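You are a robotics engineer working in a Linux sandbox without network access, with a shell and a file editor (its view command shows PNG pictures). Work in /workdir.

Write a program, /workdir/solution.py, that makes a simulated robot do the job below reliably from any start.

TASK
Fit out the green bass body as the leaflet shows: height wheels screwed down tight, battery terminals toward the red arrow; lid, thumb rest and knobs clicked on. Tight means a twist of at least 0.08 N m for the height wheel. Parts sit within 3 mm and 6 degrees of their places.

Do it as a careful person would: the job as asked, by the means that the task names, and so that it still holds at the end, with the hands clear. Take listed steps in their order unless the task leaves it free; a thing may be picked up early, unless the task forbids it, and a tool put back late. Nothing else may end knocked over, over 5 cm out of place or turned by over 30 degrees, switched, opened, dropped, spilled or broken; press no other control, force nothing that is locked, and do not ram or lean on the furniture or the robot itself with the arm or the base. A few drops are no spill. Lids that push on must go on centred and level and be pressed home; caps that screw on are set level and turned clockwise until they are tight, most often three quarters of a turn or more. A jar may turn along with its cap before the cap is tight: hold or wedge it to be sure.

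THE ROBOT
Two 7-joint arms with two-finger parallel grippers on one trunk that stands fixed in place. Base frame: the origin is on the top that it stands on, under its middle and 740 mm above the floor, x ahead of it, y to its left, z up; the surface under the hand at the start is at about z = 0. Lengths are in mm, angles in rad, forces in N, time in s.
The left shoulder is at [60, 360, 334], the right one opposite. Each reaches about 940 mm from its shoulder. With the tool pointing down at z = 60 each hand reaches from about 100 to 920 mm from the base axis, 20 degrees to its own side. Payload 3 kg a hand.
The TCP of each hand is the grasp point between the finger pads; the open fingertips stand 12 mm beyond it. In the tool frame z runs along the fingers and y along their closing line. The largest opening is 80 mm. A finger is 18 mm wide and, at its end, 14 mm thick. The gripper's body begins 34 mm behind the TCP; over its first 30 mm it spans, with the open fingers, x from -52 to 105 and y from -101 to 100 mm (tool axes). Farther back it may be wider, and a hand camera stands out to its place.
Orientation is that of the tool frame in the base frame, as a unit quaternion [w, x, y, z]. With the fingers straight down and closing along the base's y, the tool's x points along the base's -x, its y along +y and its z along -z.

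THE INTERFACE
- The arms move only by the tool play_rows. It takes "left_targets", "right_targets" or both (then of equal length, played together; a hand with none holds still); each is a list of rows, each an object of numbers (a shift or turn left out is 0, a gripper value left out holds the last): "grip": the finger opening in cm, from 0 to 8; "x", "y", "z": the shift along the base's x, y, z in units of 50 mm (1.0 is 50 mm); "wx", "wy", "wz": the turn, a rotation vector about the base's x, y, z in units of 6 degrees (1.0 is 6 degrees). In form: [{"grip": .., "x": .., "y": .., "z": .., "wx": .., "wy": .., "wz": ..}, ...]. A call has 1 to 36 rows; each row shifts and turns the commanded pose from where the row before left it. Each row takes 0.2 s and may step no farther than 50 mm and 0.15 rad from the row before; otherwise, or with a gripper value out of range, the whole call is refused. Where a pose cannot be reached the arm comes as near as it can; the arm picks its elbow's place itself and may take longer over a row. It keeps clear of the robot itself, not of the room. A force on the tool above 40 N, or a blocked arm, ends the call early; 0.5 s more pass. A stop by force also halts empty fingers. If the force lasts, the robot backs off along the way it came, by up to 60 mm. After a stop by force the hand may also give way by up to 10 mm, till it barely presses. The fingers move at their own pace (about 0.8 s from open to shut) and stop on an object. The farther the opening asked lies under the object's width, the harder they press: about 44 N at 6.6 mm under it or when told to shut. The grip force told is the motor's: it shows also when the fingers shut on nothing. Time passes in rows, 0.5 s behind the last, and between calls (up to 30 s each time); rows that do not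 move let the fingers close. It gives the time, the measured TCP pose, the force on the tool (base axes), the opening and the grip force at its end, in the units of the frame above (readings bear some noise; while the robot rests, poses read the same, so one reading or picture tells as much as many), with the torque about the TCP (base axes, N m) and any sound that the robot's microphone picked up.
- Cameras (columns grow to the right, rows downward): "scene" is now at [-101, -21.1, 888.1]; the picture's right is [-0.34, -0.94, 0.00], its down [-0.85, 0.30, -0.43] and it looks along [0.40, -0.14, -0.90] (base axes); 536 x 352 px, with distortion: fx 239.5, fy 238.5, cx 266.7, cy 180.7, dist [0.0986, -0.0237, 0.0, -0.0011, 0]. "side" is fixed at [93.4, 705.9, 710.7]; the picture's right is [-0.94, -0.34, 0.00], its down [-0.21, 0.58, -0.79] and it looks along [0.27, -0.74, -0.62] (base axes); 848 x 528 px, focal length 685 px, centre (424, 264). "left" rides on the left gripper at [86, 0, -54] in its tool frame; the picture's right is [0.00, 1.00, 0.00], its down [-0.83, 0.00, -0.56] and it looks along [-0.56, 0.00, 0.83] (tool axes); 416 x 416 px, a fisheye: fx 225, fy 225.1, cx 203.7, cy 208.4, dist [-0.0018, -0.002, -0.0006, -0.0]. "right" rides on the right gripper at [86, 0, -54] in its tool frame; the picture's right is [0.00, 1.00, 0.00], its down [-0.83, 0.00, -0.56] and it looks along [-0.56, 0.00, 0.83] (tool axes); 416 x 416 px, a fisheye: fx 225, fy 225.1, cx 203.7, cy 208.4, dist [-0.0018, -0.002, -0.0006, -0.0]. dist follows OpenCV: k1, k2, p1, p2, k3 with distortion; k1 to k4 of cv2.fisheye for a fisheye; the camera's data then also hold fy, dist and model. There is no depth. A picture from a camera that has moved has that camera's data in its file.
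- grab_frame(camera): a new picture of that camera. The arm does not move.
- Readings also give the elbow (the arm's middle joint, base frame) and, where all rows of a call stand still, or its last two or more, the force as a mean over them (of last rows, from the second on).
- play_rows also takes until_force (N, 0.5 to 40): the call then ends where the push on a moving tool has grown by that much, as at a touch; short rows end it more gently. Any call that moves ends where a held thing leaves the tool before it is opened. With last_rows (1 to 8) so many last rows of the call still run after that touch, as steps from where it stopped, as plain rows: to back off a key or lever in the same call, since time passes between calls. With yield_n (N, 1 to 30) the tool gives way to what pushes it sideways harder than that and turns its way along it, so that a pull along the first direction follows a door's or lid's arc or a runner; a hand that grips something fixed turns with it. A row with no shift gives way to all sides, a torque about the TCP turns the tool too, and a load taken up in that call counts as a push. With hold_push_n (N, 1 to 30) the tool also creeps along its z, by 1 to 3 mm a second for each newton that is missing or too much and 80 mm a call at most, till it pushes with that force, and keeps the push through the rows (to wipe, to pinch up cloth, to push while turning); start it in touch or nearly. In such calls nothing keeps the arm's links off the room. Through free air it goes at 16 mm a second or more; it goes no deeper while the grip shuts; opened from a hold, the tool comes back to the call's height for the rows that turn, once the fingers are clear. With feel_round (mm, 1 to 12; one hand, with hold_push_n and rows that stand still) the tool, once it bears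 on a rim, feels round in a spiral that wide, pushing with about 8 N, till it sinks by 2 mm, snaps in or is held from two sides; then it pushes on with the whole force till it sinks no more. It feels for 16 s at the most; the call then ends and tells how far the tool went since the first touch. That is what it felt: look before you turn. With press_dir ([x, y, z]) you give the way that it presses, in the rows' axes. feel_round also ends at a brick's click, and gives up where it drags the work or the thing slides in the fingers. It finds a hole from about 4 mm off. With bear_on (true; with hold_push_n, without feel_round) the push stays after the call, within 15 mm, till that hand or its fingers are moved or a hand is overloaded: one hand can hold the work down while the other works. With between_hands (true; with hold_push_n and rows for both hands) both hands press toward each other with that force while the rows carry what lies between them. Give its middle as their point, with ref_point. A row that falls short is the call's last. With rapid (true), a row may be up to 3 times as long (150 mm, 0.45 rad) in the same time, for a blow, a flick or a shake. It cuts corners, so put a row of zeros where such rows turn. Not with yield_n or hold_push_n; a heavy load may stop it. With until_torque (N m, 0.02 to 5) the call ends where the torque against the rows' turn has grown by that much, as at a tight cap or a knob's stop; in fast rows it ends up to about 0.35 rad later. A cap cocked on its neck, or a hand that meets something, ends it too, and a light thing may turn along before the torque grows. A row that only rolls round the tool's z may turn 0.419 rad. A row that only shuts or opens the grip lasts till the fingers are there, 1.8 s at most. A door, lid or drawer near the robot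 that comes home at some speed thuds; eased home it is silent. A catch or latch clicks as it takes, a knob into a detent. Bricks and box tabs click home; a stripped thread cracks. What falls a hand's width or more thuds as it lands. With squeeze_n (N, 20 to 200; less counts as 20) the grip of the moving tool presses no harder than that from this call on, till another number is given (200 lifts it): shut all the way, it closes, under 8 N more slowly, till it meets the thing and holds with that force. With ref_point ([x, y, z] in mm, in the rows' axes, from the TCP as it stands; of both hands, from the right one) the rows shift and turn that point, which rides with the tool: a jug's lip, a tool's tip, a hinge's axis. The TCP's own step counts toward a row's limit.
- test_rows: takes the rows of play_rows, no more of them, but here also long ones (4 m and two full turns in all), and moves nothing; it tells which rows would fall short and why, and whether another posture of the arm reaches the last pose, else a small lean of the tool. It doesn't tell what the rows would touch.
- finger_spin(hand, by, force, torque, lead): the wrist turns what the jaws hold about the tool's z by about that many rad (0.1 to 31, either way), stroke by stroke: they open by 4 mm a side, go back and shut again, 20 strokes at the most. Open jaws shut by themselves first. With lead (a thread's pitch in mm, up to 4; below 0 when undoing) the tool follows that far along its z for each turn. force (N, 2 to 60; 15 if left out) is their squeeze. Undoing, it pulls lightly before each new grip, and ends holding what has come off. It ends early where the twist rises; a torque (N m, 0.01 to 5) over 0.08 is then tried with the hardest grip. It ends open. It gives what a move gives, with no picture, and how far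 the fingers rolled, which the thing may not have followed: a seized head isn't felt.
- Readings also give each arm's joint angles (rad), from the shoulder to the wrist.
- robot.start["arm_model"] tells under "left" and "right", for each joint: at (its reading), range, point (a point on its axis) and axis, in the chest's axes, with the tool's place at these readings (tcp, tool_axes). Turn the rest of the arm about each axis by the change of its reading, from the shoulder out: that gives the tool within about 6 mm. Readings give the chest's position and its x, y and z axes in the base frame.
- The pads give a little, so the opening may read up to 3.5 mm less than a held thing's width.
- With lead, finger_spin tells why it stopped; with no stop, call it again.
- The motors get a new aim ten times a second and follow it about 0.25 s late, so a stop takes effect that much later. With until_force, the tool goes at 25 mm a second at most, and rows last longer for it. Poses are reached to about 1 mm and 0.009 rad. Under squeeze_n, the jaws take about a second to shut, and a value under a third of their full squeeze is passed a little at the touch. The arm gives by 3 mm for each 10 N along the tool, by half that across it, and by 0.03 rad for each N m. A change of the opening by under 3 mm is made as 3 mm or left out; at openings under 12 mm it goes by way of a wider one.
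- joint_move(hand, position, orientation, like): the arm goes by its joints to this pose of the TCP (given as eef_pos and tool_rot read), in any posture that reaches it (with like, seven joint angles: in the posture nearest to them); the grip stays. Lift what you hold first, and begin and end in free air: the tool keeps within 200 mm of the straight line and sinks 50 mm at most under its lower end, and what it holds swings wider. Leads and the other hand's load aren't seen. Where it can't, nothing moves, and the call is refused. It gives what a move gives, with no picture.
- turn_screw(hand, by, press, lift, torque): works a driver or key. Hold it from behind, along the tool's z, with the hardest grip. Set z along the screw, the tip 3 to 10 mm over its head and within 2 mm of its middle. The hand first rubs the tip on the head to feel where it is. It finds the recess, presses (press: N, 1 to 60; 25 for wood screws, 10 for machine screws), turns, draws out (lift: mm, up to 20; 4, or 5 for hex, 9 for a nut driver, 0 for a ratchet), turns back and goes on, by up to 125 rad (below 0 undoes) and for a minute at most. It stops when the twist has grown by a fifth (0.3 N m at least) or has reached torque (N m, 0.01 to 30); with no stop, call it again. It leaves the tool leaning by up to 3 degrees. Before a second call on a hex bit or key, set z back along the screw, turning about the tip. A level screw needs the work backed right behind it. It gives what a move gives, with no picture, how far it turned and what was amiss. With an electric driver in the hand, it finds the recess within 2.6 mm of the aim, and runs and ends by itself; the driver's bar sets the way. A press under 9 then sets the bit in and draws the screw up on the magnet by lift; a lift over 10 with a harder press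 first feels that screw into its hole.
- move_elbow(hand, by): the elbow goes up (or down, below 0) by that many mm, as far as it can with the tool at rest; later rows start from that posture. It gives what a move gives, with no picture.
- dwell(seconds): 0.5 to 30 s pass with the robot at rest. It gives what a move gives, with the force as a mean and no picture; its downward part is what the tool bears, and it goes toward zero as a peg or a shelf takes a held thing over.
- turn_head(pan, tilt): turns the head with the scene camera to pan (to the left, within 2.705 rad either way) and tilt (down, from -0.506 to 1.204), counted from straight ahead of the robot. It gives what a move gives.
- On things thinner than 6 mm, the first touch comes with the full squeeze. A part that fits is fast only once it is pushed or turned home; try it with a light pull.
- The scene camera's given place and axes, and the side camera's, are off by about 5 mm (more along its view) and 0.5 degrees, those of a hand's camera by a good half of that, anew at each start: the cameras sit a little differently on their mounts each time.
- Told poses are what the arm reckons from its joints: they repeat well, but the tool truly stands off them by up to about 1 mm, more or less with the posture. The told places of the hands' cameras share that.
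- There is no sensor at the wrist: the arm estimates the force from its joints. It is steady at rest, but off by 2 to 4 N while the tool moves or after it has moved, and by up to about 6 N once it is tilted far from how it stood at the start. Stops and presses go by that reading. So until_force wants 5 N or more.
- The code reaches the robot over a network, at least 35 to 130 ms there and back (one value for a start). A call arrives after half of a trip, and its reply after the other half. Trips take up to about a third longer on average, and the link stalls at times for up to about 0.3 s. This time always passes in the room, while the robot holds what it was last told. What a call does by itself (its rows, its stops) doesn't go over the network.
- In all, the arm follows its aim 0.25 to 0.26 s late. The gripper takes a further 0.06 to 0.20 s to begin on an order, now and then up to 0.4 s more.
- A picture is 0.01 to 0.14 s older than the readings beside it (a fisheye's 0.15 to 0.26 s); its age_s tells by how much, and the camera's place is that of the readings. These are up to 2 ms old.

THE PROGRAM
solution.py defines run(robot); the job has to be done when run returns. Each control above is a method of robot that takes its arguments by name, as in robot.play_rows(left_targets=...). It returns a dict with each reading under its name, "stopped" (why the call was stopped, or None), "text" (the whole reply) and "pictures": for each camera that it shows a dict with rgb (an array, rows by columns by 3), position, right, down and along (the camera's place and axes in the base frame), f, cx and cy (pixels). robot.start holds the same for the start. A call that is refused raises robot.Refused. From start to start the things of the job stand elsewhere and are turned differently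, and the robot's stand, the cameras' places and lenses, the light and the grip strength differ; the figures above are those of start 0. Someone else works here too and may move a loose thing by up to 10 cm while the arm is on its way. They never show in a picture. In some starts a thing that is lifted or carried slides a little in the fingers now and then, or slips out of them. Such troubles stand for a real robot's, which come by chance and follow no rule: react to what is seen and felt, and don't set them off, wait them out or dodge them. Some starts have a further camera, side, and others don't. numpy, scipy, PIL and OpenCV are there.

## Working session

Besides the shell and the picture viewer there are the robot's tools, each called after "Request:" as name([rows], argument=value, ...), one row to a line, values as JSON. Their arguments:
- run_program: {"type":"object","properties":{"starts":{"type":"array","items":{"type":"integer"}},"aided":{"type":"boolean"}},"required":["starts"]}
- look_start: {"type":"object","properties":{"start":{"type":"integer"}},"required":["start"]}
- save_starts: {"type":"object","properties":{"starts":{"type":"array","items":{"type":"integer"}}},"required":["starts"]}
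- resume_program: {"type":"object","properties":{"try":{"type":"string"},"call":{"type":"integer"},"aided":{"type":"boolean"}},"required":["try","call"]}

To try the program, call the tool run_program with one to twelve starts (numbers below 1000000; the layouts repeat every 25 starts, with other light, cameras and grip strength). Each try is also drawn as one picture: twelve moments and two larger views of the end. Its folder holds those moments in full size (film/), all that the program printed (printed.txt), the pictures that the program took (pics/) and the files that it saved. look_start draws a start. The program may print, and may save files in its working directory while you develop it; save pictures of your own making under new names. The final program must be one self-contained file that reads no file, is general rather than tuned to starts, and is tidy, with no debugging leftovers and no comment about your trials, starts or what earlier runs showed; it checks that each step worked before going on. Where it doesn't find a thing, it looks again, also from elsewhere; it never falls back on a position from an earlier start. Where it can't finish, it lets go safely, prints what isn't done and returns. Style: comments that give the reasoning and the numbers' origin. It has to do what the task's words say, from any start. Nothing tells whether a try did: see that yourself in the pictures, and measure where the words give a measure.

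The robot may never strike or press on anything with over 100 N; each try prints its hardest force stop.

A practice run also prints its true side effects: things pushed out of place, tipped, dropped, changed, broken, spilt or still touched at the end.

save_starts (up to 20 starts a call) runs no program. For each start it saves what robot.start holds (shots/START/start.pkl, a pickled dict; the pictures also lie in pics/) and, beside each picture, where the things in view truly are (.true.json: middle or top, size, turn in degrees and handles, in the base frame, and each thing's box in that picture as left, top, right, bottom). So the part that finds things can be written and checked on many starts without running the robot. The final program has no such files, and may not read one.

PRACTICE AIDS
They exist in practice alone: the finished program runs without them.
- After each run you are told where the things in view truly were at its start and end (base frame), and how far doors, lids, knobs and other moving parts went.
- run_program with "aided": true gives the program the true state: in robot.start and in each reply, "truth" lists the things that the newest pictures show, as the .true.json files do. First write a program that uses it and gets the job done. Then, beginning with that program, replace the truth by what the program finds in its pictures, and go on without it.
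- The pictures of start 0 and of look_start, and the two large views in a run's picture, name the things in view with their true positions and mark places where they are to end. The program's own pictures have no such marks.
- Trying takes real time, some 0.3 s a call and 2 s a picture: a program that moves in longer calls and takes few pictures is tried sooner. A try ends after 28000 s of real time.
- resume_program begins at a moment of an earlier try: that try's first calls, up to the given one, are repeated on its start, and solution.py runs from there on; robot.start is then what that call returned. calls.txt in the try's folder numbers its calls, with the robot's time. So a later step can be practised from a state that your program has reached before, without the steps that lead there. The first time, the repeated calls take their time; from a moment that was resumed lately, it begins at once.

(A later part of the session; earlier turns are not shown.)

```bash
cd /workdir; cat dev/src/60_job.py
```

```text
# ---------------------------------------------------------------- the job

class Seat:
    """Where a part goes, in the body's frame, and how. The heights are those of its underside:
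    at `entry` it first meets the body or a pin, and at `rest` it is let go or pressed on."""

    def __init__(self, kind, x, y, z, yaw, entry, rest=None, click=False):
        self.kind, self.pose, self.click = kind, lying(x, y, z, yaw), click
        self.entry, self.rest = entry - z, 0.0 if rest is None else rest - z


# The leaflet's order. The fingers don't fit into the cavities, so pads and battery are let go with
# the fingertips 1 mm over the body, well inside their cavities. A wheel stands on its thread at
# about 50 mm. The battery's x points to its terminals, and the red arrow to the body's -y.
SEATS = ([Seat(PAD, 0, y, 26, 0, 45, rest=40) for _, y, _, _ in CAVITIES[:2]]
         + [Seat(PICKUP, 0, y, 37, 0, 45) for _, y, _, _ in CAVITIES[:2]]
         + [Seat(WHEEL, x, y, 45, 0, 67, rest=51) for x, y, _, _ in POSTS]
         + [Seat(BRIDGE, 0, 121.1, 53, 0, 67)]
         + [Seat(SADDLE, x, 121.1, 59, 0, 64) for x in POCKETS]
         + [Seat(THUMB_REST, 78, -1, 45, 90, 53, rest=46, click=True), Seat(TAILPIECE, 0, 177.3, 45, 0, 60)]
         + [Seat(BATTERY, 104.1, 104.5, 26, -90, 45, rest=34.5), Seat(LID, 104.1, 104, 44, 90, 47, rest=45, click=True)]
         + [Seat(kind, x, y, 47, 0, 57.7, rest=48, click=True)
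            for kind, (x, y, _, _) in zip((BLACK_KNOB, BLACK_KNOB, CHROME_KNOB, CHROME_KNOB), SHAFTS)])


class Lost(Trouble):
    """A part isn't where it was last seen."""

    def __init__(self, thing):
        super().__init__(f"the {thing.kind.name} is no longer where it was")
        self.thing = thing


class Job:
    def __init__(self, robot):
        self.room = Room()
        self.arms = Arms(robot, self.room)
        self.survey = Survey(self.arms, self.room)
        self.planner = Planner(self.arms, self.room)
        self.hand = "right"

    def fit(self, seat):
        """Gets one part into its seat, whatever has to be put right on the way."""
        for _ in range(14):
            try:
                plan = self.next_plan(seat)
                if plan.drag is not None:
                    self.drag(plan)
                elif self.take(plan) and plan.hold.plain and plan.thing.kind is seat.kind:
                    return self.put(plan.thing, seat)
                elif self.arms.load[self.hand] is not None:
                    self.set_down()
            except Trouble as why:
                print(f"{seat.kind.name}: {why}")
                self.recover(why)
        raise Trouble(f"the {seat.kind.name} would not go into its place")

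    def loose(self, kind=None):
        return [thing for thing in self.room.things if thing.seat is None and kind in (None, thing.kind)]

    def next_plan(self, seat):
        """The way to take a part for this seat; failing that, to move one or its neighbour into the open."""
        planner = self.planner
        if not self.loose(seat.kind):
            self.survey.search([], 0)
        things = self.loose(seat.kind)
        if not things:
            raise Trouble(f"no {seat.kind.name} is to be found")
        plans = [planner.choose(thing, plain_holds(seat.kind), self.seat_cost(seat)) for thing in things]
        if not any(plan and plan.cost < 5 for plan in plans):
            plans += [self.plan_to_free(thing) for thing in things]
        if not any(plans):
            for thing in things:
                near = [other for other in self.loose() if other is not thing and length(other.place - thing.place) < 190]
                for other in sorted(near, key=lambda other: length(other.place - thing.place)):
                    if self.plan_to_free(thing, [other]) or other is near[-1]:
                        plans.append(self.plan_to_free(other))
        if not any(plans):
            planner.barred.clear()
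            raise NoWay(f"no hand can get at the {seat.kind.name}")
        return min(filter(None, plans), key=lambda plan: plan.cost)

    def plan_to_free(self, thing, but=()):
        """A pinch is surer than a drag, so that is tried only where no pinch is comfortable."""
        plan = self.planner.choose(thing, awkward_holds(thing.kind), but=but)
        if not plan or plan.cost > 4:
            drag = self.planner.choose_drag(thing, but)
            if drag and (not plan or drag.cost + 2 < plan.cost):
                plan = drag
        if plan:
            plan.cost += 2.5
        return plan

    # -- taking and moving loose parts

    def find_again(self, shots, thing):
        """Trues up a part's pose from close by. Tells whether it is where the plan had it."""
        kind, before = thing.kind, thing.pose
        guesses = [pose for _, pose in islice(part_matches(shots[-1], kind, before, 16, 24, 1.0), 2)]
        if kind is SADDLE:
            guesses.append(next(part_matches(shots[-1], kind, before @ lying(0, 0, 0, 90), 16, 45, 1.0))[1])
        score, pose = max((judge(shots, kind, guess) for guess in guesses), key=lambda found: found[0])
        note("find_again", kind.name, score, (inverse(before) @ pose)[:2, 3], yaw_of(inverse(before) @ pose))
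        if score < 0.75:
            raise Lost(thing)
        thing.pose = pose
        return length((pose - before)[:3, 3]) < 5 and abs(yaw_of(inverse(before) @ pose)) < 15

    def approach(self, plan):
        """Brings the hand to just short of a part. Tells whether the plan still holds."""
        arms, hand, thing, hold = self.arms, plan.hand, plan.thing, plan.hold
        self.hand = hand
        arms.park(OTHER[hand])
        if arms.opening(hand) < 78:
            arms.grip(hand, 80)
        try:
            arms.travel(hand, plan.way[0], plan.joints)
            shots = [arms.look(hand)]
            if not self.find_again(shots, thing) or slack(self.room, plan.way[-1:], hold.opening, thing)[0] < -1:
                return False
            if not arms.can_follow(hand, list(plan.way[1:]) + ([] if plan.drag is None else [shifted(plan.way[-1], plan.drag)])):
                raise NoWay(f"the {hand} arm can't get down to the {thing.kind.name} that way")
        except NoWay:
            self.planner.bar(hand, plan.way[-1])
            raise
        if not hold.plain:
            arms.settle(hand, plan.way[0], grip=hold.opening)
            return True
        stations = [arms.tool(hand), plan.way[2], plan.way[3]]
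        arms.play(hand, [row for a, b in zip(stations, stations[1:]) for row in arms.rows(a, b, 20, hold.opening)])
        # A last look from close by shows whether the part has been moved meanwhile.
        shots.append(arms.look(hand))
        if not self.find_again(shots, thing):
            arms.slide(hand, plan.way[2])
            return False
        arms.settle(hand, plan.way[3])
        return True

    def come_down(self, plan, goal):
        """Goes on to a pose by the part, and backs off if the hand meets something on the way."""
        arms, hand = self.arms, plan.hand
        start = arms.tool(hand)
        arms.slide(hand, goal, step=4, until_force=10)
        if length((arms.tool(hand) - goal)[:3, 3]) > 3:
            arms.slide(hand, start, step=10)
            self.planner.bar(hand, plan.way[-1])
            raise Lost(plan.thing)

    def take(self, plan):
        """Grips a part and lifts it. Tells whether that was done, or the plan has to be made anew."""
        arms, hand, thing = self.arms, plan.hand, plan.thing
        if not self.approach(plan):
            return False
        self.come_down(plan, plan.way[-1])
        arms.settle(hand, plan.way[-1])
        # The pad is foam: the lightest grip leaves it its shape.
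        arms.grip(hand, 0, squeeze_n=20 if thing.kind is PAD else 200)
        short = plan.hold.span - arms.opening(hand)
        note("grip", thing.kind.name, arms.opening(hand), arms.state[hand + "_grasp_force"])
        if not -1.2 < short < (9 if thing.kind is PAD else 4.5 if thing.kind is BATTERY else 1.9):
            arms.grip(hand, plan.hold.opening)
            arms.slide(hand, plan.way[-2], step=10)
            raise Lost(thing)
        thing.in_hand = inverse(arms.tool(hand)) @ thing.pose
        thing.in_hand[1, 3] = 0  # the jaws have centred it
        arms.load[hand], arms.held_at[hand] = thing, arms.opening(hand)
        if plan.hold.plain:
            self.seen_in_hand = self.held_pose(arms.look(hand), thing)
        arms.shift(hand, 45 * UP, step=12)
        return True

    def drag(self, plan):
        arms, hand, thing = self.arms, plan.hand, plan.thing
        if not self.approach(plan):
            return
        self.come_down(plan, shifted(plan.way[-1], 2.5 * UP))
        # The arm gives 3 mm for each 10 N, so an aim 3.5 mm under the top presses with about 11 N.
        arms.slide(hand, shifted(plan.way[-1], -3.5 * UP), step=2)
        arms.shift(hand, plan.drag, step=4)
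        arms.shift(hand, 14 * UP, step=5)
        arms.shift(hand, -35 * plan.way[-1][:3, 2], grip=80)
        shot, before = arms.look(hand), thing.pose
        near = shifted(before, plan.drag / 2)
        guesses = islice(part_matches(shot, thing.kind, near, length(plan.drag) / 2 + 15, 90, 1.0), 3)
        score, thing.pose = max((judge([shot], thing.kind, pose) for _, pose in guesses), key=lambda found: found[0])
        note("dragged", thing.kind.name, score, plan.drag, (thing.pose - before)[:3, 3], yaw_of(thing.pose) - yaw_of(before))
        if score < SURE:
            raise Lost(thing)
        if length((thing.pose - before)[:3, 3]) < 4:
            self.planner.bar(hand, plan.way[-1])

    def set_down(self):
        """Lays the held part on open table."""
        arms, hand = self.arms, self.hand
        thing = arms.load[hand]
        for _ in range(5):
            pose, joints = self.planner.free_spot(hand, thing)
            tool = pose @ inverse(thing.in_hand)
            self.planner.bar(hand, tool)
            try:
                arms.travel(hand, shifted(tool, 40 * UP), joints)
            except NoWay:
                continue
            arms.slide(hand, shifted(tool, 6 * UP), step=4, until_force=8)
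            arms.slide(hand, shifted(tool, -0.5 * UP), step=1.2, until_force=6)
            if (arms.tool(hand) - tool)[2, 3] < 7:
                self.planner.barred.pop()
                self.let_go(hand, 14)
                thing.pose = pose
                arms.shift(hand, 10 * UP - 35 * tool[:3, 2])
                return
            arms.slide(hand, shifted(tool, 40 * UP), step=10)
        raise Trouble(f"the {thing.kind.name} could not be set down")

    def let_go(self, hand, wider):
        arms = self.arms
        thing, arms.load[hand] = arms.load[hand], None
        thing.pose, thing.in_hand = arms.tool(hand) @ thing.in_hand, None
        arms.grip(hand, max(arms.held_at[hand], jaw_span(thing.kind) if thing.kind is PAD else 0) + wider)

    def recover(self, why):
        """Gets the hand free and the list of things right again."""
        arms, hand = self.arms, self.hand
        thing = arms.load[hand] or getattr(why, "thing", None)
        if arms.load[hand] is not None and arms.holds(hand):
            arms.shift(hand, max(0, (125 if beside_body(carry(inverse(self.room.body), arms.tool(hand)[:3, 3])) < 30 else 60)
                                 - arms.tool(hand)[2, 3]) * UP)
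            return self.set_down()
        if arms.load[hand] is not None:
            self.let_go(hand, 14)
        arms.shift(hand, 30 * UP)
        arms.grip(hand, 80)
        if thing is not None:
            self.room.things.remove(thing)
            # Whoever moves things here moves them by 10 cm at the most.
            self.survey.search([thing.place], 110)

    # -- fitting parts

    def seat_ways(self, hand, seat, in_hand):
        """The cost, the posture and the seat's frame for the best of the ways that a part fits."""
        best = np.inf, None, None
        for swing in (0,) if seat.kind is BATTERY else range(0, 360, 30 if seat.kind.round else 180):
            pose = seat.pose @ lying(0, 0, 0, swing)
            tool = self.survey.body[hand] @ pose @ inverse(in_hand)
            cost, joints = self.arms.posture(hand, [self.over(tool), shifted(tool, seat.rest * UP)], self.arms.joints(hand))
            if cost < best[0] and not self.planner.is_barred(hand, tool):
                best = cost, joints, pose
        return best

    @staticmethod
    def over(tool):
        """Beyond and above a pose at a seat, where the camera sees the seat from nearly straight above."""
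        return shifted(tool, turn("z", yaw_of(tool)) @ [60, 0, 122 - tool[2, 3]])

    def seat_cost(self, seat):
        known = {}

        def cost(hand, hold):
            key = hand, seat.kind is BATTERY and abs(yaw_of(hold.way[-1])) > 90
            if key not in known:
                known[key] = 0.5 * self.seat_ways(hand, seat, inverse(hold.way[-1]))[0]
            return known[key]
        return cost

    def held_pose(self, shot, thing):
        """Where the held part shows between the fingers, in the tool's frame."""
        shot = shot.unscreened()
        pose, share = fit_part([shot], thing.kind, shot.tool @ thing.in_hand, (2, 0.5, 0.2, 1e-3, 1e-3, 0.01), (3, 2, 2))
        free, share2 = fit_part([shot], thing.kind, shot.tool @ thing.in_hand, (3, 0.5, 3, 1e-3, 0.1, 0.01), (6, 4, 3, 2, 2))
        d = inverse(shot.tool @ thing.in_hand)
        note("held", thing.kind.name, (d @ pose)[:2, 3], share, "free", (d @ free)[:3, 3], np.degrees((d @ free)[0, 2]), share2)
        return inverse(shot.tool) @ pose

    def seat_frame(self, shot, hand, seat):
        """The body's frame, as this picture has it round the seat."""
        body = self.survey.body[hand]
        fitted = [thing for thing in self.room.things if thing.seat is not None]
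        solids = {thing: carry(body @ thing.seat, thing.kind.corners) for thing in fitted}
        found, share = fit_body([shot], body, seat.pose[:3, 3], list(solids.values()))
        note("body", (inverse(body @ seat.pose) @ found @ seat.pose)[:3, 3], share)
        if seat.kind is SADDLE:
            # The pockets leave a saddle 0.4 mm a side, less than the bridge has on its posts.
            bridge = next(thing for thing in fitted if thing.kind is BRIDGE)
            pose, share = fit_part([shot], BRIDGE, found @ bridge.seat, solids=[solids[thing] for thing in fitted if thing.kind is SADDLE])
            note("bridge", (inverse(found @ bridge.seat) @ pose)[:3, 3], share)
            found = pose @ inverse(bridge.seat)
        return found

    def put(self, thing, seat):
        arms, hand = self.arms, self.hand
        cost, joints, pose = self.seat_ways(hand, seat, thing.in_hand)
        if joints is None:
            raise NoWay(f"the {hand} arm can't reach the seat")
        tool = self.survey.body[hand] @ pose @ inverse(thing.in_hand)
        try:
            arms.travel(hand, self.over(tool), joints)
        except NoWay:
            self.planner.bar(hand, tool)
            raise
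        shot = arms.look(hand)
        self.held_pose(shot, thing)
        body = self.seat_frame(shot, hand, seat)
        tool = body @ pose @ inverse(thing.in_hand)
        above = shifted(tool, (122 - tool[2, 3]) * UP)
        arms.slide(hand, above)
        arms.settle(hand, shifted(tool, (seat.entry + 3) * UP), step=12)
        self.held_pose(arms.look(hand), thing)
        self.insert(hand, seat, tool)
        if seat.kind is WHEEL:
            self.screw_down(hand, tool)
        self.let_go(hand, 12)
        arms.slide(hand, above, step=12)
        arms.slide(hand, self.over(tool), grip=80)
        thing.pose, thing.seat = self.room.body @ pose, pose
        shot = arms.look(hand)
        found, share = refine([shot], body @ pose, lambda eye: seat.kind.top, (3, 3, 0.2, 1e-3, 1e-3, 1e-3 if seat.kind.round else 0.1),
                              (6, 4, 3, 2, 2), lambda shot: shot.rgb)
        off = inverse(body @ pose) @ found
        note("SEATED", seat.kind.name, off[:3, 3], yaw_of(off), share)

    def insert(self, hand, seat, tool):
        """Lowers the held part into its seat, and presses it home where it has to click."""
        arms = self.arms
        free = arms.force(hand)[2]

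        def height():
            return (arms.tool(hand) - tool)[2, 3]

        arms.slide(hand, shifted(tool, seat.rest * UP), step=1.2, until_force=7)
        note("down", height() - seat.rest, arms.force(hand)[2] - free, arms.state["stopped"])
        if height() > seat.rest + (3 if seat.kind is WHEEL else 1.5):
            reply = arms.play(hand, [{}], hold_push_n=8, feel_round=3)
            note("felt", height() - seat.rest, (arms.tool(hand) - tool)[:2, 3], reply["text"][-300:])
            arms.shift(hand, (seat.rest - height()) * UP, step=1.2, until_force=7)
            if height() > seat.rest + (3 if seat.kind is WHEEL else 1.5):
                arms.shift(hand, (seat.entry + 6 - height()) * UP, step=4)
                raise Trouble("it caught on its way in")
        if seat.kind in (PAD, BATTERY):
            return
        trace = []
        for _ in range(18):
            push = arms.force(hand)[2] - free
            trace.append((round(float(height()), 1), round(float(push))))
            if "heard" in arms.state["text"] and seat.click or push > (33 if seat.click else 4):
                break
            arms.play(hand, [{"z": -1 / 50}], until_force=40)
        note("press", trace, [line for line in arms.state["text"].split("\n") if "heard" in line])

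    def screw_down(self, hand, tool):
        arms = self.arms
        for _ in range(5):
            reply = arms.call("finger_spin", hand=hand, by=31, force=15, torque=0.15, lead=1.5)
            note("spin", (arms.tool(hand) - tool)[:3, 3], reply["stopped"], arms.opening(hand))
            if reply["stopped"]:
                break


def run(robot):
    job = Job(robot)
    done = 0
    try:
        job.survey.begin()
        for seat in SEATS:
            job.fit(seat)
            done += 1
    except Trouble as why:
        print(f"Stopped: {why}. Not fitted: " + ", ".join(seat.kind.name for seat in SEATS[done:]))
    for hand in HANDS:
        job.arms.park(hand)
```

```bash
cd /workdir; cat runs/010_start1/notes.txt | cut -c1-260
```

```text
[73 t=106 s23] == 0 pad things 19
[73 t=106 s23] plan pad [ 435. -516.] right plain cost 0.7 yaw -152 lean 0 open 46
[76 t=139 s24] find_again pad 1.62 [-0.34  0.47] 0.22
[80 t=142 s25] find_again pad 1.23 [-0.07  0.06] -0.11
[88 t=151 s25] grip pad 26.80 17.20
[90 t=152 s26] held pad [-0.6   0.18] 0.20 free [-1.42 -0.99 -0.74] 0.87 0.23
[95 t=159 s27] held pad [-0.21  0.3 ] 0.10 free [ 2.41 -0.2   0.48] -2.53 0.41
[95 t=159 s27] body [ 0.04 -0.    0.07] 0.85
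[101 t=165 s28] held pad [ 1.07 -0.53] 0.38 free [ 1.74 -0.64 -0.28] -2.12 0.56
[102 t=167 s28] down -0.65 1.08 None
[107 t=173 s29] SEATED pad [-0.53 -0.11 -0.09] -0.00 0.91
[107 t=173 s29] == 1 pad things 19
[107 t=173 s29] plan pad [ 240. -438.] right plain cost 3.3 yaw -94 lean 0 open 46
[110 t=180 s30] find_again pad 1.68 [-0.24  0.18] 0.09
[114 t=183 s31] find_again pad 1.64 [-0.03  0.11] -0.03
[122 t=191 s31] grip pad 26.80 18.10
[124 t=192 s32] held pad [ 0.39 -0.19] 0.09 free [-0.1   0.04  1.03] -1.11 0.23
[126 t=194 s32] REFUSED joint_move it found no way there; nothing moved
[127 t=194 s32] REFUSED joint_move it found no way there; nothing moved
[128 t=194 s32] REFUSED joint_move it found no way there; nothing moved
[129 t=194 s32] REFUSED joint_move it found no way there; nothing moved
[131 t=196 s32] REFUSED joint_move it found no way there; nothing moved
[132 t=196 s32] REFUSED joint_move it found no way there; nothing moved
[132 t=196 s32] !! pad: joint_move was refused: it found no way there; nothing moved
[138 t=206 s32] plan pad [ 286. -503.] right plain cost 2.6 yaw -94 lean -0 open 46
[142 t=210 s33] find_again pad 1.71 [ 0.07 -0.33] 0.06
[146 t=213 s34] find_again pad 1.57 [-0.03  0.05] -0.04
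[154 t=221 s34] grip pad 26.80 17.40
[156 t=222 s35] held pad [-0.94 -0.23] 0.20 free [ 1.53 -0.22  2.28] -2.50 0.25
[160 t=230 s36] held pad [-0.94 -0.01] 0.44 free [-1.44  0.16 -0.54] 0.40 0.45
[160 t=230 s36] body [ 0.39 -0.29  0.11] 0.81
[166 t=236 s37] held pad [-0.76  0.04] 0.59 free [-0.05  0.12  0.85] -0.69 0.62
[167 t=238 s37] down -0.21 -0.23 None
[172 t=243 s38] SEATED pad [ 0.25  0.64 -0.48] -0.12 0.88
[172 t=243 s38] == 2 pickup things 19
[172 t=243 s38] plan pickup [ 558. -543.] right plain cost 1.5 yaw 7 lean 0 open 52
[176 t=251 s39] find_again pickup 1.65 [-0.23  0.23] -0.05
[180 t=254 s40] find_again pickup 1.69 [0.2  0.05] -0.10
[188 t=263 s40] grip pickup 37.60 32.20
[190 t=264 s41] held pickup [0.29 0.11] 0.80 free [0.79 0.12 0.36] -0.49 0.82
[195 t=271 s42] held pickup [-0.18  0.09] 0.82 free [0.52 0.1  0.53] -0.30 0.83
[195 t=271 s42] body [-0.1   0.01  0.06] 0.83
[201 t=278 s43] held pickup [-0.04  0.08] 0.82 free [0.11 0.09 0.83] -0.15 0.82
[202 t=281 s43] down 0.20 0.36 None
[205 t=283 s43] press [(0.2, 0), (0.1, 1), (-0.6, 4), (-1.0, 7)] []
[210 t=289 s44] SEATED pickup [-0.14  0.47  0.55] -0.20 0.88
[210 t=289 s44] == 3 pickup things 19
[210 t=289 s44] plan pickup [ 599. -403.] right drag [-28. -48.   0.] cost 3.9 yaw -60 lean -20 open 80
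[214 t=297 s45] find_again pickup -0.62 [12.45  0.91] 9.69
[214 t=297 s45] !! pickup: the pickup is no longer where it was
[219 t=305 s46] plan pickup [ 532. -431.] right plain cost 3.4 yaw 145 lean 0 open 52
[222 t=308 s47] find_again pickup 1.68 [ 0.07 -0.09] 0.03
[226 t=312 s48] find_again pickup 1.59 [-0.16 -0.05] 0.05
[234 t=321 s48] grip pickup 37.60 31.70
[236 t=322 s49] held pickup [ 0.38 -0.05] 0.71 free [-0.06 -0.04  0.15] 0.47 0.73
[241 t=331 s50] held pickup [ 0.19 -0.07] 0.80 free [-0.18 -0.07 -0.05] 0.28 0.82
[241 t=331 s50] body [-0.09 -0.14  0.02] 0.84
[247 t=336 s51] held pickup [ 0.09 -0.02] 0.80 free [-0.27 -0.03 -0.02] 0.35 0.81
[248 t=339 s51] down 0.38 0.70 None
[250 t=341 s51] press [(0.4, 1), (-0.0, 3), (-0.1, 4)] []
[255 t=348 s52] SEATED pickup [-0.52 -0.41  0.54] -0.44 0.86
[255 t=348 s52] == 4 height wheel things 19
[255 t=348 s52] plan height wheel [317. 180.] left plain cost 0.8 yaw -75 lean 0 open 36
[259 t=354 s53] find_again height wheel 1.49 [-0.13  0.2 ] -0.00
[263 t=358 s54] find_again height wheel 1.49 [ 0.   -0.18] -0.00
[271 t=365 s54] grip height wheel 21.70 31.90
[273 t=366 s55] held height wheel [ 0.2  -0.33] 0.48 free [0.26 0.23 0.57] -1.74 0.51
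[278 t=372 s56] held height wheel [ 0.09 -0.5 ] 0.65 free [ 0.05 -0.08  0.51] -0.48 0.66
[278 t=372 s56] body [ 0.07  0.09 -0.09] 0.64
[284 t=378 s57] held height wheel [ 0.11 -0.32] 0.53 free [0.09 0.41 0.85] -1.58 0.57
[285 t=382 s57] down -0.88 0.25 None
[288 t=384 s57] press [(5.1, 0), (4.4, 1), (4.4, 3), (4.4, 5)] []
[289 t=445 s57] spin [-0.45  0.39  3.52] None 34.60
[290 t=488 s57] spin [-0.75  0.39  2.12] the twist at the wrist rose to the torque asked for 34.80
[295 t=493 s58] SEATED height wheel [-0.73 -0.29 -0.01] -0.00 0.72
[295 t=493 s58] == 5 height wheel things 19
[295 t=493 s58] plan height wheel [ 64. -54.] left drag [ 39. -39.   0.] cost 4.8 yaw -30 lean -50 open 80
[299 t=499 s59] find_again height wheel 1.54 [-1.26 -0.58] 0.00
[300 t=499 s59] !! height wheel: the left arm can't get down to the height wheel that way
[302 t=501 s59] plan height wheel [ 63. -55.] left drag [ 39. -39.   0.] cost 4.6 yaw -15 lean -50 open 80
[305 t=504 s60] find_again height wheel 1.54 [-0.04 -0.19] 0.00
[316 t=518 s61] dragged height wheel 1.59 [ 38.87 -38.91   0.  ] [ 39.94 -38.48  -0.  ] -0.00
[316 t=518 s61] plan height wheel [103. -93.] left plain cost 2.0 yaw 150 lean 0 open 36
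[317 t=518 s61] REFUSED joint_move it found no way there; nothing moved
[319 t=523 s61] REFUSED joint_move it found no way there; nothing moved
[320 t=523 s61] REFUSED joint_move it found no way there; nothing moved
[322 t=525 s61] REFUSED joint_move it found no way there; nothing moved
[323 t=525 s61] REFUSED joint_move it found no way there; nothing moved
[324 t=525 s61] REFUSED joint_move it found no way there; nothing moved
[324 t=525 s61] !! height wheel: joint_move was refused: it found no way there; nothing moved
[326 t=527 s61] plan height wheel [103. -93.] right plain cost 3.1 yaw 150 lean 0 open 36
[327 t=531 s61] !! height wheel: no clear way for the right arm
[329 t=534 s61] plan height wheel [103. -93.] left plain cost 3.7 yaw -15 lean -0 open 36
[333 t=541 s62] find_again height wheel 1.45 [ 0.23 -0.17] -0.00
[337 t=545 s63] find_again height wheel 1.46 [ 0.09 -0.14] -0.00
[345 t=553 s63] grip height wheel 21.70 31.90
[347 t=554 s64] held height wheel [0.17 0.01] 0.52 free [-0.26  0.17  0.52] -1.65 0.56
[352 t=560 s65] held height wheel [0.06 0.02] 0.51 free [ 0.3   0.   -0.03] -1.55 0.53
[352 t=560 s65] body [-1.07  0.01  0.04] 0.56
[358 t=567 s66] held height wheel [ 0.21 -0.04] 0.71 free [ 1.12 -0.23 -0.48] -2.15 0.74
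[359 t=571 s66] down -0.55 1.19 None
[361 t=572 s66] press [(5.5, 1), (4.6, 3), (4.6, 5)] []
[362 t=635 s66] spin [0.   0.48 2.75] None 34.60
[363 t=700 s66] spin [0.3  0.48 2.75] the twist at the wrist rose to the torque asked for 33.80
[368 t=705 s67] SEATED height wheel [ 0.39 -0.02 -0.07] 0.00 0.77
[368 t=705 s67] == 6 bridge things 19
[368 t=705 s67] plan bridge [442. 179.] left plain cost 1.8 yaw -11 lean 0 open 40
[372 t=710 s68] find_again bridge 1.58 [-0.4  -0.05] -0.10
[376 t=713 s69] find_again bridge 1.61 [0.08 0.05] -0.02
[384 t=721 s69] grip bridge 25.80 32.50
[386 t=722 s70] held bridge [-0.2   0.05] 0.78 free [-0.51  0.04  0.75] 0.15 0.78
[391 t=728 s71] held bridge [0.02 0.08] 0.73 free [0.03 0.09 0.36] -0.11 0.73
[391 t=728 s71] body [-0.99  0.19  0.02] 0.28
[397 t=735 s72] held bridge [-0.13  0.08] 0.79 free [-0.21  0.08  0.53] -0.04 0.79
[398 t=738 s72] down 1.31 0.48 None
[401 t=741 s72] press [(1.3, 0), (0.4, 1), (0.3, 4), (0.3, 6)] []
[406 t=747 s73] SEATED bridge [0.03 0.57 0.32] 0.28 0.82
[406 t=747 s73] == 7 saddle things 19
[406 t=747 s73] plan saddle [369. 303.] left plain cost 0.3 yaw 19 lean 0 open 30
[409 t=751 s74] find_again saddle 1.17 [ 0.18 -0.18] 1.12
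[413 t=754 s75] find_again saddle 1.25 [0.14 0.05] -0.48
[421 t=763 s75] grip saddle 15.20 32.10
[423 t=764 s76] held saddle [0.37 0.16] 0.42 free [ 1.65 -0.16 -3.01] 9.16 0.20
[427 t=768 s77] held saddle [ 0.74 -0.14] 0.62 free [ 3.02  0.15 -1.94] -0.14 0.75
[427 t=768 s77] body [-1.17  0.15  0.03] 0.27
[427 t=768 s77] bridge [0.23 0.49 0.  ] 0.74
[433 t=774 s78] held saddle [0.82 0.34] 0.73 free [ 1.38  0.34 -0.24] -2.47 0.76
[434 t=776 s78] down 0.10 -0.54 None
[437 t=778 s78] press [(0.1, -1), (-0.1, 2), (-0.1, 4), (-0.1, 7)] []
[442 t=784 s79] SEATED saddle [ 0.11  0.5  -0.01] 0.73 0.67
[442 t=784 s79] == 8 saddle things 19
[442 t=784 s79] plan saddle [644. 250.] left awkward cost 3.1 yaw 17 lean 19 open 27
[446 t=789 s80] find_again saddle 0.95 [0.06 0.46] 0.06
[455 t=799 s80] grip saddle 12.20 31.40
[461 t=809 s80] plan saddle [526. 257.] left plain cost 0.6 yaw -73 lean -0 open 30
[465 t=814 s81] find_again saddle 1.24 [ 0.41 -1.07] -0.46
[469 t=817 s82] find_again saddle 1.22 [0.19 0.08] -1.20
[477 t=825 s82] grip saddle 15.20 32.00
[479 t=826 s83] held saddle [ 0.8  -0.14] 0.35 free [-0.66 -0.03  1.46] -1.81 0.38
[484 t=832 s84] held saddle [ 1.04 -0.15] 0.46 free [ 1.51  0.2  -0.95] 8.75 0.54
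[484 t=832 s84] body [-1.03  0.22 -0.05] 0.29
[484 t=832 s84] bridge [-0.24  0.49  0.  ] 0.83
[490 t=838 s85] held saddle [ 1.38 -0.06] 0.55 free [-1.38  0.07  4.26] -11.92 0.77
[491 t=840 s85] down 0.76 2.01 None
[493 t=842 s85] press [(0.8, 2), (-0.0, 2), (-0.2, 5)] []
[498 t=847 s86] SEATED saddle [-0.4   0.17  0.02] 1.26 0.79
[498 t=847 s86] == 9 saddle things 19
[498 t=847 s86] plan saddle [544. 141.] left awkward cost 3.1 yaw -50 lean 10 open 27
[502 t=852 s87] find_again saddle 1.27 [-0.16  0.14] -0.91
[511 t=862 s87] grip saddle 12.20 31.50
[517 t=870 s87] plan saddle [546. 177.] left plain cost 2.9 yaw 39 lean -0 open 30
[522 t=877 s88] find_again saddle 1.11 [0.38 0.68] 0.08
[526 t=880 s89] find_again saddle 1.21 [0.28 0.32] 0.49
[534 t=888 s89] grip saddle 15.00 31.80
[536 t=889 s90] held saddle [0.7  0.27] 0.50 free [ 1.46  0.32 -0.48] -0.14 0.51
[541 t=895 s91] held saddle [-0.18  0.15] 0.29 free [ 0.88  0.14 -1.43] 2.88 0.30
[541 t=895 s91] body [-0.84  0.32  0.03] 0.37
[541 t=895 s91] bridge [ 0.08  0.56 -0.  ] 0.75
[547 t=900 s92] held saddle [ 0.59 -0.31] 0.48 free [-0.04 -0.3   0.07] 5.21 0.53
[548 t=902 s92] down 5.67 1.44 stopped in row 4 (left hand): the force on the tool changed by as much as was asked; the commanded pose now lies on the row's line, as far along as the tool got
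[549 t=909 s92] STOP play_rows left joints allow a turn about the tool's z of: [5.411, -1.92] | the left tool went since the first touch: [-0.2, 1.3, -0.5] | stopped in row 1 (left hand): it sank and bears again, or is held from two sides; the commanded pose i
[549 t=909 s92] felt 5.07 [-0.14  0.61] l went since the first touch: [-0.2, 1.3, -0.5]
chest position: [0.0, -0.0, 333.9]
chest axes: [[1.0, 0.0, 0.0], [0.0, 1.0, 0.0], [0.0, 0.0, 1.0]]
head pan, tilt: [0.002, 1.1]
stopped in row 1 (left hand): it sank and bears again, or is held from two sides; the commanded pose is now the measured one
[551 t=911 s92] !! saddle: it caught on its way in
[558 t=921 s92] plan saddle [326. 177.] left plain cost 1.1 yaw -0 lean -0 open 30
[562 t=925 s93] find_again saddle 1.17 [-0.16 -0.1 ] 0.04
[566 t=928 s94] find_again saddle 1.31 [0.41 0.01] 0.65
[574 t=936 s94] grip saddle 15.20 32.60
[576 t=937 s95] held saddle [-0.19 -0.05] 0.49 free [-0.7  -0.06  0.1 ] 1.74 0.49
[581 t=942 s96] held saddle [ 0.06 -0.09] 0.63 free [ 2.19  0.01 -1.93] 0.95 0.73
[581 t=942 s96] body [-0.57  0.16  0.09] 0.36
[581 t=942 s96] bridge [-0.37  0.79 -0.  ] 0.78
[587 t=948 s97] held saddle [-0.17  0.06] 0.47 free [ 5.03 -0.16 -3.56] -1.10 0.74
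[588 t=950 s97] down 0.58 1.26 stopped in row 7 (left hand): the force on the tool changed by as much as was asked; the commanded pose now lies on the row's line, as far along as the tool got
[590 t=952 s97] press [(0.6, 1), (0.6, 4), (0.6, 6)] []
[595 t=958 s98] SEATED saddle [-0.79  0.19 -0.11] 0.29 0.73
[595 t=958 s98] == 10 saddle things 19
[595 t=958 s98] plan saddle [113.  83.] left awkward cost 5.8 yaw -120 lean 0 open 27
[595 t=958 s98] !! saddle: no clear way for the left arm
[597 t=961 s98] plan saddle [113.  83.] right awkward cost 5.9 yaw -120 lean 0 open 27
[598 t=964 s98] !! saddle: no clear way for the right arm
[600 t=966 s98] plan saddle [113.  83.] left awkward cost 6.0 yaw -120 lean 10 open 27
[605 t=978 s99] find_again saddle 1.27 [-0.33 -0.28] 2.25
[614 t=988 s99] grip saddle 12.20 31.80
[620 t=998 s99] plan saddle [146. 137.] right plain cost 1.6 yaw -28 lean -0 open 30
[625 t=1007 s100] find_again saddle 1.25 [0.74 1.26] 1.16
[629 t=1011 s101] find_again saddle 1.24 [0.43 0.37] -1.30
[637 t=1019 s101] grip saddle 15.00 31.70
[639 t=1020 s102] held saddle [ 0.03 -0.22] 0.53 free [-0.   -0.2   0.07] -0.17 0.52
[644 t=1027 s103] held saddle [0.62 0.28] 0.67 free [ 2.7   0.3  -1.82] -0.40 0.78
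[644 t=1027 s103] body [-1.02  0.67  0.09] 0.49
[644 t=1027 s103] bridge [-0.3   0.53  0.  ] 0.73
[650 t=1032 s104] held saddle [0.36 0.29] 0.50 free [ 3.66  0.43 -2.24] -1.74 0.69
[651 t=1035 s104] down 0.05 0.96 stopped in row 7 (right hand): the force on the tool changed by as much as was asked; the commanded pose now lies on the row's line, as far along as the tool got
[653 t=1036 s104] press [(0.1, 1), (0.1, 4), (-0.0, 6)] []
[658 t=1042 s105] SEATED saddle [-0.21  0.3  -0.05] -0.08 0.71
[658 t=1042 s105] == 11 thumb rest things 19
[658 t=1042 s105] plan thumb rest [455. 289.] left plain cost 0.9 yaw 106 lean 0 open 29
[663 t=1049 s106] find_again thumb rest 1.13 [-0.48 -0.45] -0.74
[667 t=1053 s107] find_again thumb rest 1.17 [-1.15  0.36] 0.88
[675 t=1060 s107] grip thumb rest 14.40 32.10
[677 t=1062 s108] held thumb rest [ 0.63 -0.21] 0.17 free [-1.47 -0.29 -1.03] 4.12 0.44
[682 t=1069 s109] held thumb rest [ 0.83 -0.15] 0.41 free [ 1.46 -0.17  1.5 ] 1.23 0.64
[682 t=1069 s109] body [0.51 0.75 0.04] 0.52
[688 t=1075 s110] held thumb rest [0.46 0.  ] 0.18 free [ 1.29 -0.33  1.36] 1.46 0.54
[689 t=1078 s110] down 4.15 1.38 stopped in row 7 (left hand): the force on the tool changed by as much as was asked; the commanded pose now lies on the row's line, as far along as the tool got
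[690 t=1084 s110] STOP play_rows left joints allow a turn about the tool's z of: [3.665, -3.316] | the left tool went since the first touch: [0.3, -0.3, 0.0] | stopped in row 1 (left hand): it sank and bears again, or is held from two sides; the commanded pose
[690 t=1084 s110] felt -0.15 [ 0.79 -1.43] ol went since the first touch: [0.3, -0.3, 0.0]
chest position: [0.0, -0.0, 333.9]
chest axes: [[1.0, 0.0, 0.0], [0.0, 1.0, 0.0], [0.0, 0.0, 1.0]]
head pan, tilt: [0.002, 1.1]
stopped in row 1 (left hand): it sank and bears again, or is held from two sides; the commanded pose is now the measured one
[703 t=1094 s110] press [(0.9, 2), (0.9, 4), (0.8, 6), (0.8, 8), (0.8, 10), (0.8, 13), (0.7, 15), (0.7, 17), (0.7, 20), (0.7, 22), (0.6, 24), (0.4, 26), (-1.0, 25)] ['heard: snap']
[708 t=1100 s111] SEATED thumb rest [-0.13 -0.11  0.53] -0.02 0.61
[708 t=1100 s111] == 12 tailpiece things 19
[708 t=1100 s111] plan tailpiece [226. 195.] right plain cost 1.2 yaw 4 lean 0 open 33
[713 t=1109 s112] find_again tailpiece 1.31 [1.1  1.14] -0.14
[717 t=1112 s113] find_again tailpiece 1.43 [0.03 0.18] 0.04
[725 t=1120 s113] grip tailpiece 18.60 32.10
[727 t=1121 s114] held tailpiece [-0.26 -0.01] 0.64 free [-1.42 -0.03  1.34] 0.44 0.67
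[731 t=1126 s115] held tailpiece [-1.06 -0.05] 0.74 free [-1.46 -0.04  0.05] 0.37 0.76
[731 t=1126 s115] body [-0.82  0.32 -0.02] 0.25
[737 t=1131 s116] held tailpiece [-1.01 -0.02] 0.70 free [-2.11 -0.03  0.53] 0.67 0.76
[738 t=1133 s116] down 14.54 -1.00 stopped in row 6 (right hand): the force on the tool changed by as much as was asked; the commanded pose now lies on the row's line, as far along as the tool got
[739 t=1140 s116] STOP play_rows right joints allow a turn about the tool's z of: [1.745, -5.411] | the right tool went since the first touch: [0.1, -0.7, 0.0] | stopped in row 1 (right hand): it sank and bears again, or is held from two sides; the commanded p
[739 t=1140 s116] felt 1.54 [ 0.12 -0.84] l went since the first touch: [0.1, -0.7, 0.0]
chest position: [0.0, -0.0, 333.9]
chest axes: [[1.0, 0.0, 0.0], [0.0, 1.0, 0.0], [0.0, 0.0, 1.0]]
head pan, tilt: [0.002, 1.1]
stopped in row 1 (right hand): it sank and bears again, or is held from two sides; the commanded pose is now the measured one
[741 t=1142 s116] press [(1.4, 3), (1.3, 6)] []
[746 t=1147 s117] SEATED tailpiece [ 0.15 -0.33 -0.13] 0.32 0.50
[746 t=1147 s117] == 13 battery things 19
[746 t=1147 s117] plan battery [ 146. -466.] right awkward cost 4.8 yaw -39 lean -38 open 39
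[750 t=1152 s118] find_again battery 1.36 [0.01 1.01] -0.16
[759 t=1162 s118] grip battery 25.50 31.50
[765 t=1172 s118] plan battery [ 226. -543.] right plain cost 2.4 yaw -40 lean -0 open 39
[766 t=1174 s118] !! battery: no clear way for the right arm
[768 t=1177 s118] plan battery [ 226. -543.] right plain cost 3.3 yaw 140 lean -0 open 39
[772 t=1184 s119] find_again battery 0.84 [1.19 0.32] 0.19
[776 t=1188 s120] find_again battery 1.15 [ 0.11 -0.21] -0.83
[784 t=1195 s120] grip battery 25.10 31.60
[786 t=1196 s121] held battery [-0.49 -0.06] 0.32 free [-1.21 -0.05  0.68] 1.27 0.33
[788 t=1198 s121] REFUSED joint_move it found no way there; nothing moved
[789 t=1198 s121] REFUSED joint_move it found no way there; nothing moved
[790 t=1198 s121] REFUSED joint_move it found no way there; nothing moved
[791 t=1198 s121] REFUSED joint_move it found no way there; nothing moved
[792 t=1198 s121] REFUSED joint_move it found no way there; nothing moved
[793 t=1198 s121] REFUSED joint_move it found no way there; nothing moved
[793 t=1198 s121] !! battery: joint_move was refused: it found no way there; nothing moved
[795 t=1200 s121] REFUSED joint_move it found no way there; nothing moved
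[796 t=1200 s121] REFUSED joint_move it found no way there; nothing moved
[797 t=1200 s121] REFUSED joint_move it found no way there; nothing moved
[799 t=1205 s121] REFUSED joint_move it found no way there; nothing moved
[800 t=1205 s121] REFUSED joint_move it found no way there; nothing moved
[801 t=1205 s121] REFUSED joint_move it found no way there; nothing moved
[802 t=1205 s121] REFUSED joint_move it found no way there; nothing moved
[803 t=1205 s121] REFUSED joint_move it found no way there; nothing moved
[804 t=1205 s121] REFUSED joint_move it found no way there; nothing moved
[804 t=1205 s121] !! Stopped: the battery could not be set down. Not fitted: battery, lid, black knob, black knob, chrome knob, chrome knob
[805 t=1205 s121] REFUSED joint_move it found no way there; nothing moved
[806 t=1205 s121] REFUSED joint_move it found no way there; nothing moved
[807 t=1205 s121] REFUSED joint_move it found no way there; nothing moved
[808 t=1205 s121] REFUSED joint_move it found no way there; nothing moved
[809 t=1205 s121] REFUSED joint_move it found no way there; nothing moved
[810 t=1205 s121] REFUSED joint_move it found no way there; nothing moved
[810 t=1205 s121] Traceback (most recent call last):
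  File "solution.py", line 893, in call
    self.state = getattr(self.robot, name)(**arguments)
                 ~~~~~~~~~~~~~~~~~~~~~~~~~^^^^^^^^^^^^^
  File "solution.py", line 1868, in g
    try: r = f(**k)
             ~^^^^^
           ~~~~~~~~~~~~^^
Refused: it found no way there; nothing moved

The above exception was the direct cause of the following exception:

Traceback (most recent call last):
  File "solution.py", line 1910, in run
    globals().get('_experiment', _run)(_LOG['spy'])
    ~~~~~~~~~~~~~~~~~~~~~~~~~~~~~~~~~~^^^^^^^^^^^^^
  File "solution.py", line 1844, in run
    job.arms.park(hand)
    ~~~~~~~~~~~~~^^^^^^
  File "solution.py", line 1073, in park
    self.travel(hand, arm_shape(hand, joints)[0][0], joints)
    ~~~~~~~~~~~^^^^^^^^^^^^^^^^^^^^^^^^^^^^^^^^^^^^^^^^^^^^^
  File "solution.py", line 1041, in travel
    reply = self.call("joint_move", hand=hand, position=(goal[:3, 3] - self.bias[hand]).tolist(),
  File "solution.py", line 895, in call
    raise NoWay(f"{name} was refused: {why}") from why
<run_path>.NoWay: joint_move was refused: it found no way there; nothing moved
```

```bash
cd /workdir; cat runs/010_start8/notes.txt | cut -c1-260; ls runs/010_start8
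```

```text
[78 t=109 s25] == 0 pad things 19
[78 t=109 s25] plan pad [ 380. -417.] right plain cost 2.4 yaw -22 lean 0 open 46
[81 t=146 s26] find_again pad 1.66 [-0.33 -0.07] -0.19
[85 t=149 s27] find_again pad 1.51 [ 0.17 -0.03] -0.03
[93 t=158 s27] grip pad 26.70 17.60
[95 t=159 s28] held pad [0.57 0.21] 0.31 free [ 1.04  0.24 -0.14] -0.78 0.35
[100 t=166 s29] held pad [ 0.67 -0.11] 0.40 free [ 2.   -1.55 -1.17] -1.30 0.65
[100 t=166 s29] body [0.01 0.04 0.16] 0.85
[106 t=172 s30] held pad [0.44 0.16] 0.56 free [-0.06  0.04  0.82] 0.25 0.60
[107 t=175 s30] down 0.53 0.80 None
[112 t=180 s31] SEATED pad [-0.25  0.95 -0.49] 0.66 0.88
[112 t=180 s31] == 1 pad things 19
[112 t=180 s31] plan pad [ 256. -500.] right plain cost 2.5 yaw -13 lean 0 open 46
[115 t=187 s32] find_again pad 1.64 [-0.32 -0.06] 0.30
[119 t=191 s33] find_again pad 1.16 [0.19 0.01] -0.03
[127 t=200 s33] grip pad 26.70 16.70
[129 t=201 s34] held pad [ 0.41 -0.05] 0.32 free [ 2.6  -1.25 -2.15] -1.83 0.51
[131 t=203 s34] REFUSED joint_move it found no way there; nothing moved
[132 t=203 s34] REFUSED joint_move it found no way there; nothing moved
[133 t=203 s34] REFUSED joint_move it found no way there; nothing moved
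[134 t=203 s34] REFUSED joint_move it found no way there; nothing moved
[135 t=203 s34] REFUSED joint_move it found no way there; nothing moved
[136 t=203 s34] REFUSED joint_move it found no way there; nothing moved
[136 t=203 s34] !! pad: joint_move was refused: it found no way there; nothing moved
[142 t=213 s34] plan pad [ 276. -504.] right plain cost 1.8 yaw -12 lean -0 open 46
[146 t=216 s35] find_again pad 1.66 [ 0.3 -0.1] -0.04
[150 t=220 s36] find_again pad 1.06 [ 0.19 -0.04] 0.07
[158 t=229 s36] grip pad 26.70 17.00
[160 t=230 s37] held pad [0.6  0.06] 0.31 free [0.64 0.14 0.11] -0.15 0.33
[162 t=232 s37] REFUSED joint_move it found no way there; nothing moved
[163 t=232 s37] REFUSED joint_move it found no way there; nothing moved
[164 t=232 s37] REFUSED joint_move it found no way there; nothing moved
[165 t=232 s37] REFUSED joint_move it found no way there; nothing moved
[166 t=232 s37] REFUSED joint_move it found no way there; nothing moved
[167 t=232 s37] REFUSED joint_move it found no way there; nothing moved
[167 t=232 s37] !! pad: joint_move was refused: it found no way there; nothing moved
[173 t=242 s37] plan pad [ 276. -504.] right awkward cost 3.7 yaw -12 lean -0 open 46
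[177 t=246 s38] find_again pad 1.38 [-0.13 -0.71] -0.32
[186 t=257 s38] grip pad 27.50 17.80
[192 t=266 s38] plan pad [ 276. -504.] right awkward cost 3.7 yaw -13 lean -0 open 46
[196 t=271 s39] find_again pad 1.39 [-1.    0.17] -0.72
[205 t=282 s39] grip pad 26.70 17.60
[211 t=291 s39] plan pad [ 276. -504.] right awkward cost 3.7 yaw -13 lean -0 open 46
[215 t=295 s40] find_again pad 1.45 [ 0.28 -0.35] 0.12
[224 t=307 s40] grip pad 26.70 16.10
[230 t=316 s40] plan pad [ 276. -504.] right awkward cost 3.7 yaw -13 lean -0 open 46
[234 t=320 s41] find_again pad 1.38 [0.28 0.14] 0.13
[243 t=332 s41] grip pad 26.70 17.50
[249 t=341 s41] plan pad [ 276. -504.] right awkward cost 3.7 yaw -14 lean -0 open 46
[253 t=345 s42] find_again pad 1.46 [0.1  0.46] 0.09
[262 t=356 s42] grip pad 26.70 17.50
[268 t=365 s42] plan pad [ 276. -504.] right awkward cost 3.7 yaw -13 lean -0 open 46
[272 t=369 s43] find_again pad 1.50 [-0.43 -0.27] 0.10
[281 t=381 s43] grip pad 26.40 20.00
[287 t=390 s43] plan pad [ 276. -504.] right awkward cost 3.7 yaw -13 lean -0 open 46
[291 t=394 s44] find_again pad 1.40 [0.43 0.24] -0.11
[300 t=406 s44] grip pad 26.40 19.60
[306 t=415 s44] plan pad [ 276. -504.] right awkward cost 3.7 yaw -13 lean -0 open 46
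[310 t=419 s45] find_again pad 1.52 [ 0.01 -0.04] -0.17
[319 t=430 s45] grip pad 27.30 19.20
[325 t=440 s45] plan pad [ 276. -504.] right awkward cost 3.7 yaw -14 lean -0 open 46
[329 t=444 s46] find_again pad 1.43 [-0.02 -0.01] 0.24
[338 t=455 s46] grip pad 26.70 17.10
[344 t=465 s46] plan pad [ 276. -504.] right awkward cost 3.7 yaw -13 lean -0 open 46
[348 t=469 s47] find_again pad 1.41 [0.43 0.35] -0.02
[357 t=480 s47] grip pad 26.70 17.20
[363 t=490 s47] plan pad [ 276. -504.] right awkward cost 3.7 yaw -13 lean -0 open 46
[367 t=494 s48] find_again pad 1.37 [ 0.08 -0.07] -0.06
[376 t=506 s48] grip pad 26.40 20.30
[382 t=515 s48] plan pad [ 276. -504.] right awkward cost 3.7 yaw -13 lean -0 open 46
[386 t=519 s49] find_again pad 1.40 [-0.38 -0.48] -0.24
[395 t=530 s49] grip pad 26.70 17.90
[401 t=540 s49] !! Stopped: the pad would not go into its place. Not fitted: pad, pickup, pickup, height wheel, height wheel, bridge, saddle, saddle, saddle, saddle, thumb rest, tailpiece, battery, lid, black knob, black knob, chrome knob, chrome knob
calls.txt
film
film.png
notes.txt
pics
printed.txt
shots
solution.py
spy.txt
state0.pkl
state1.pkl
```

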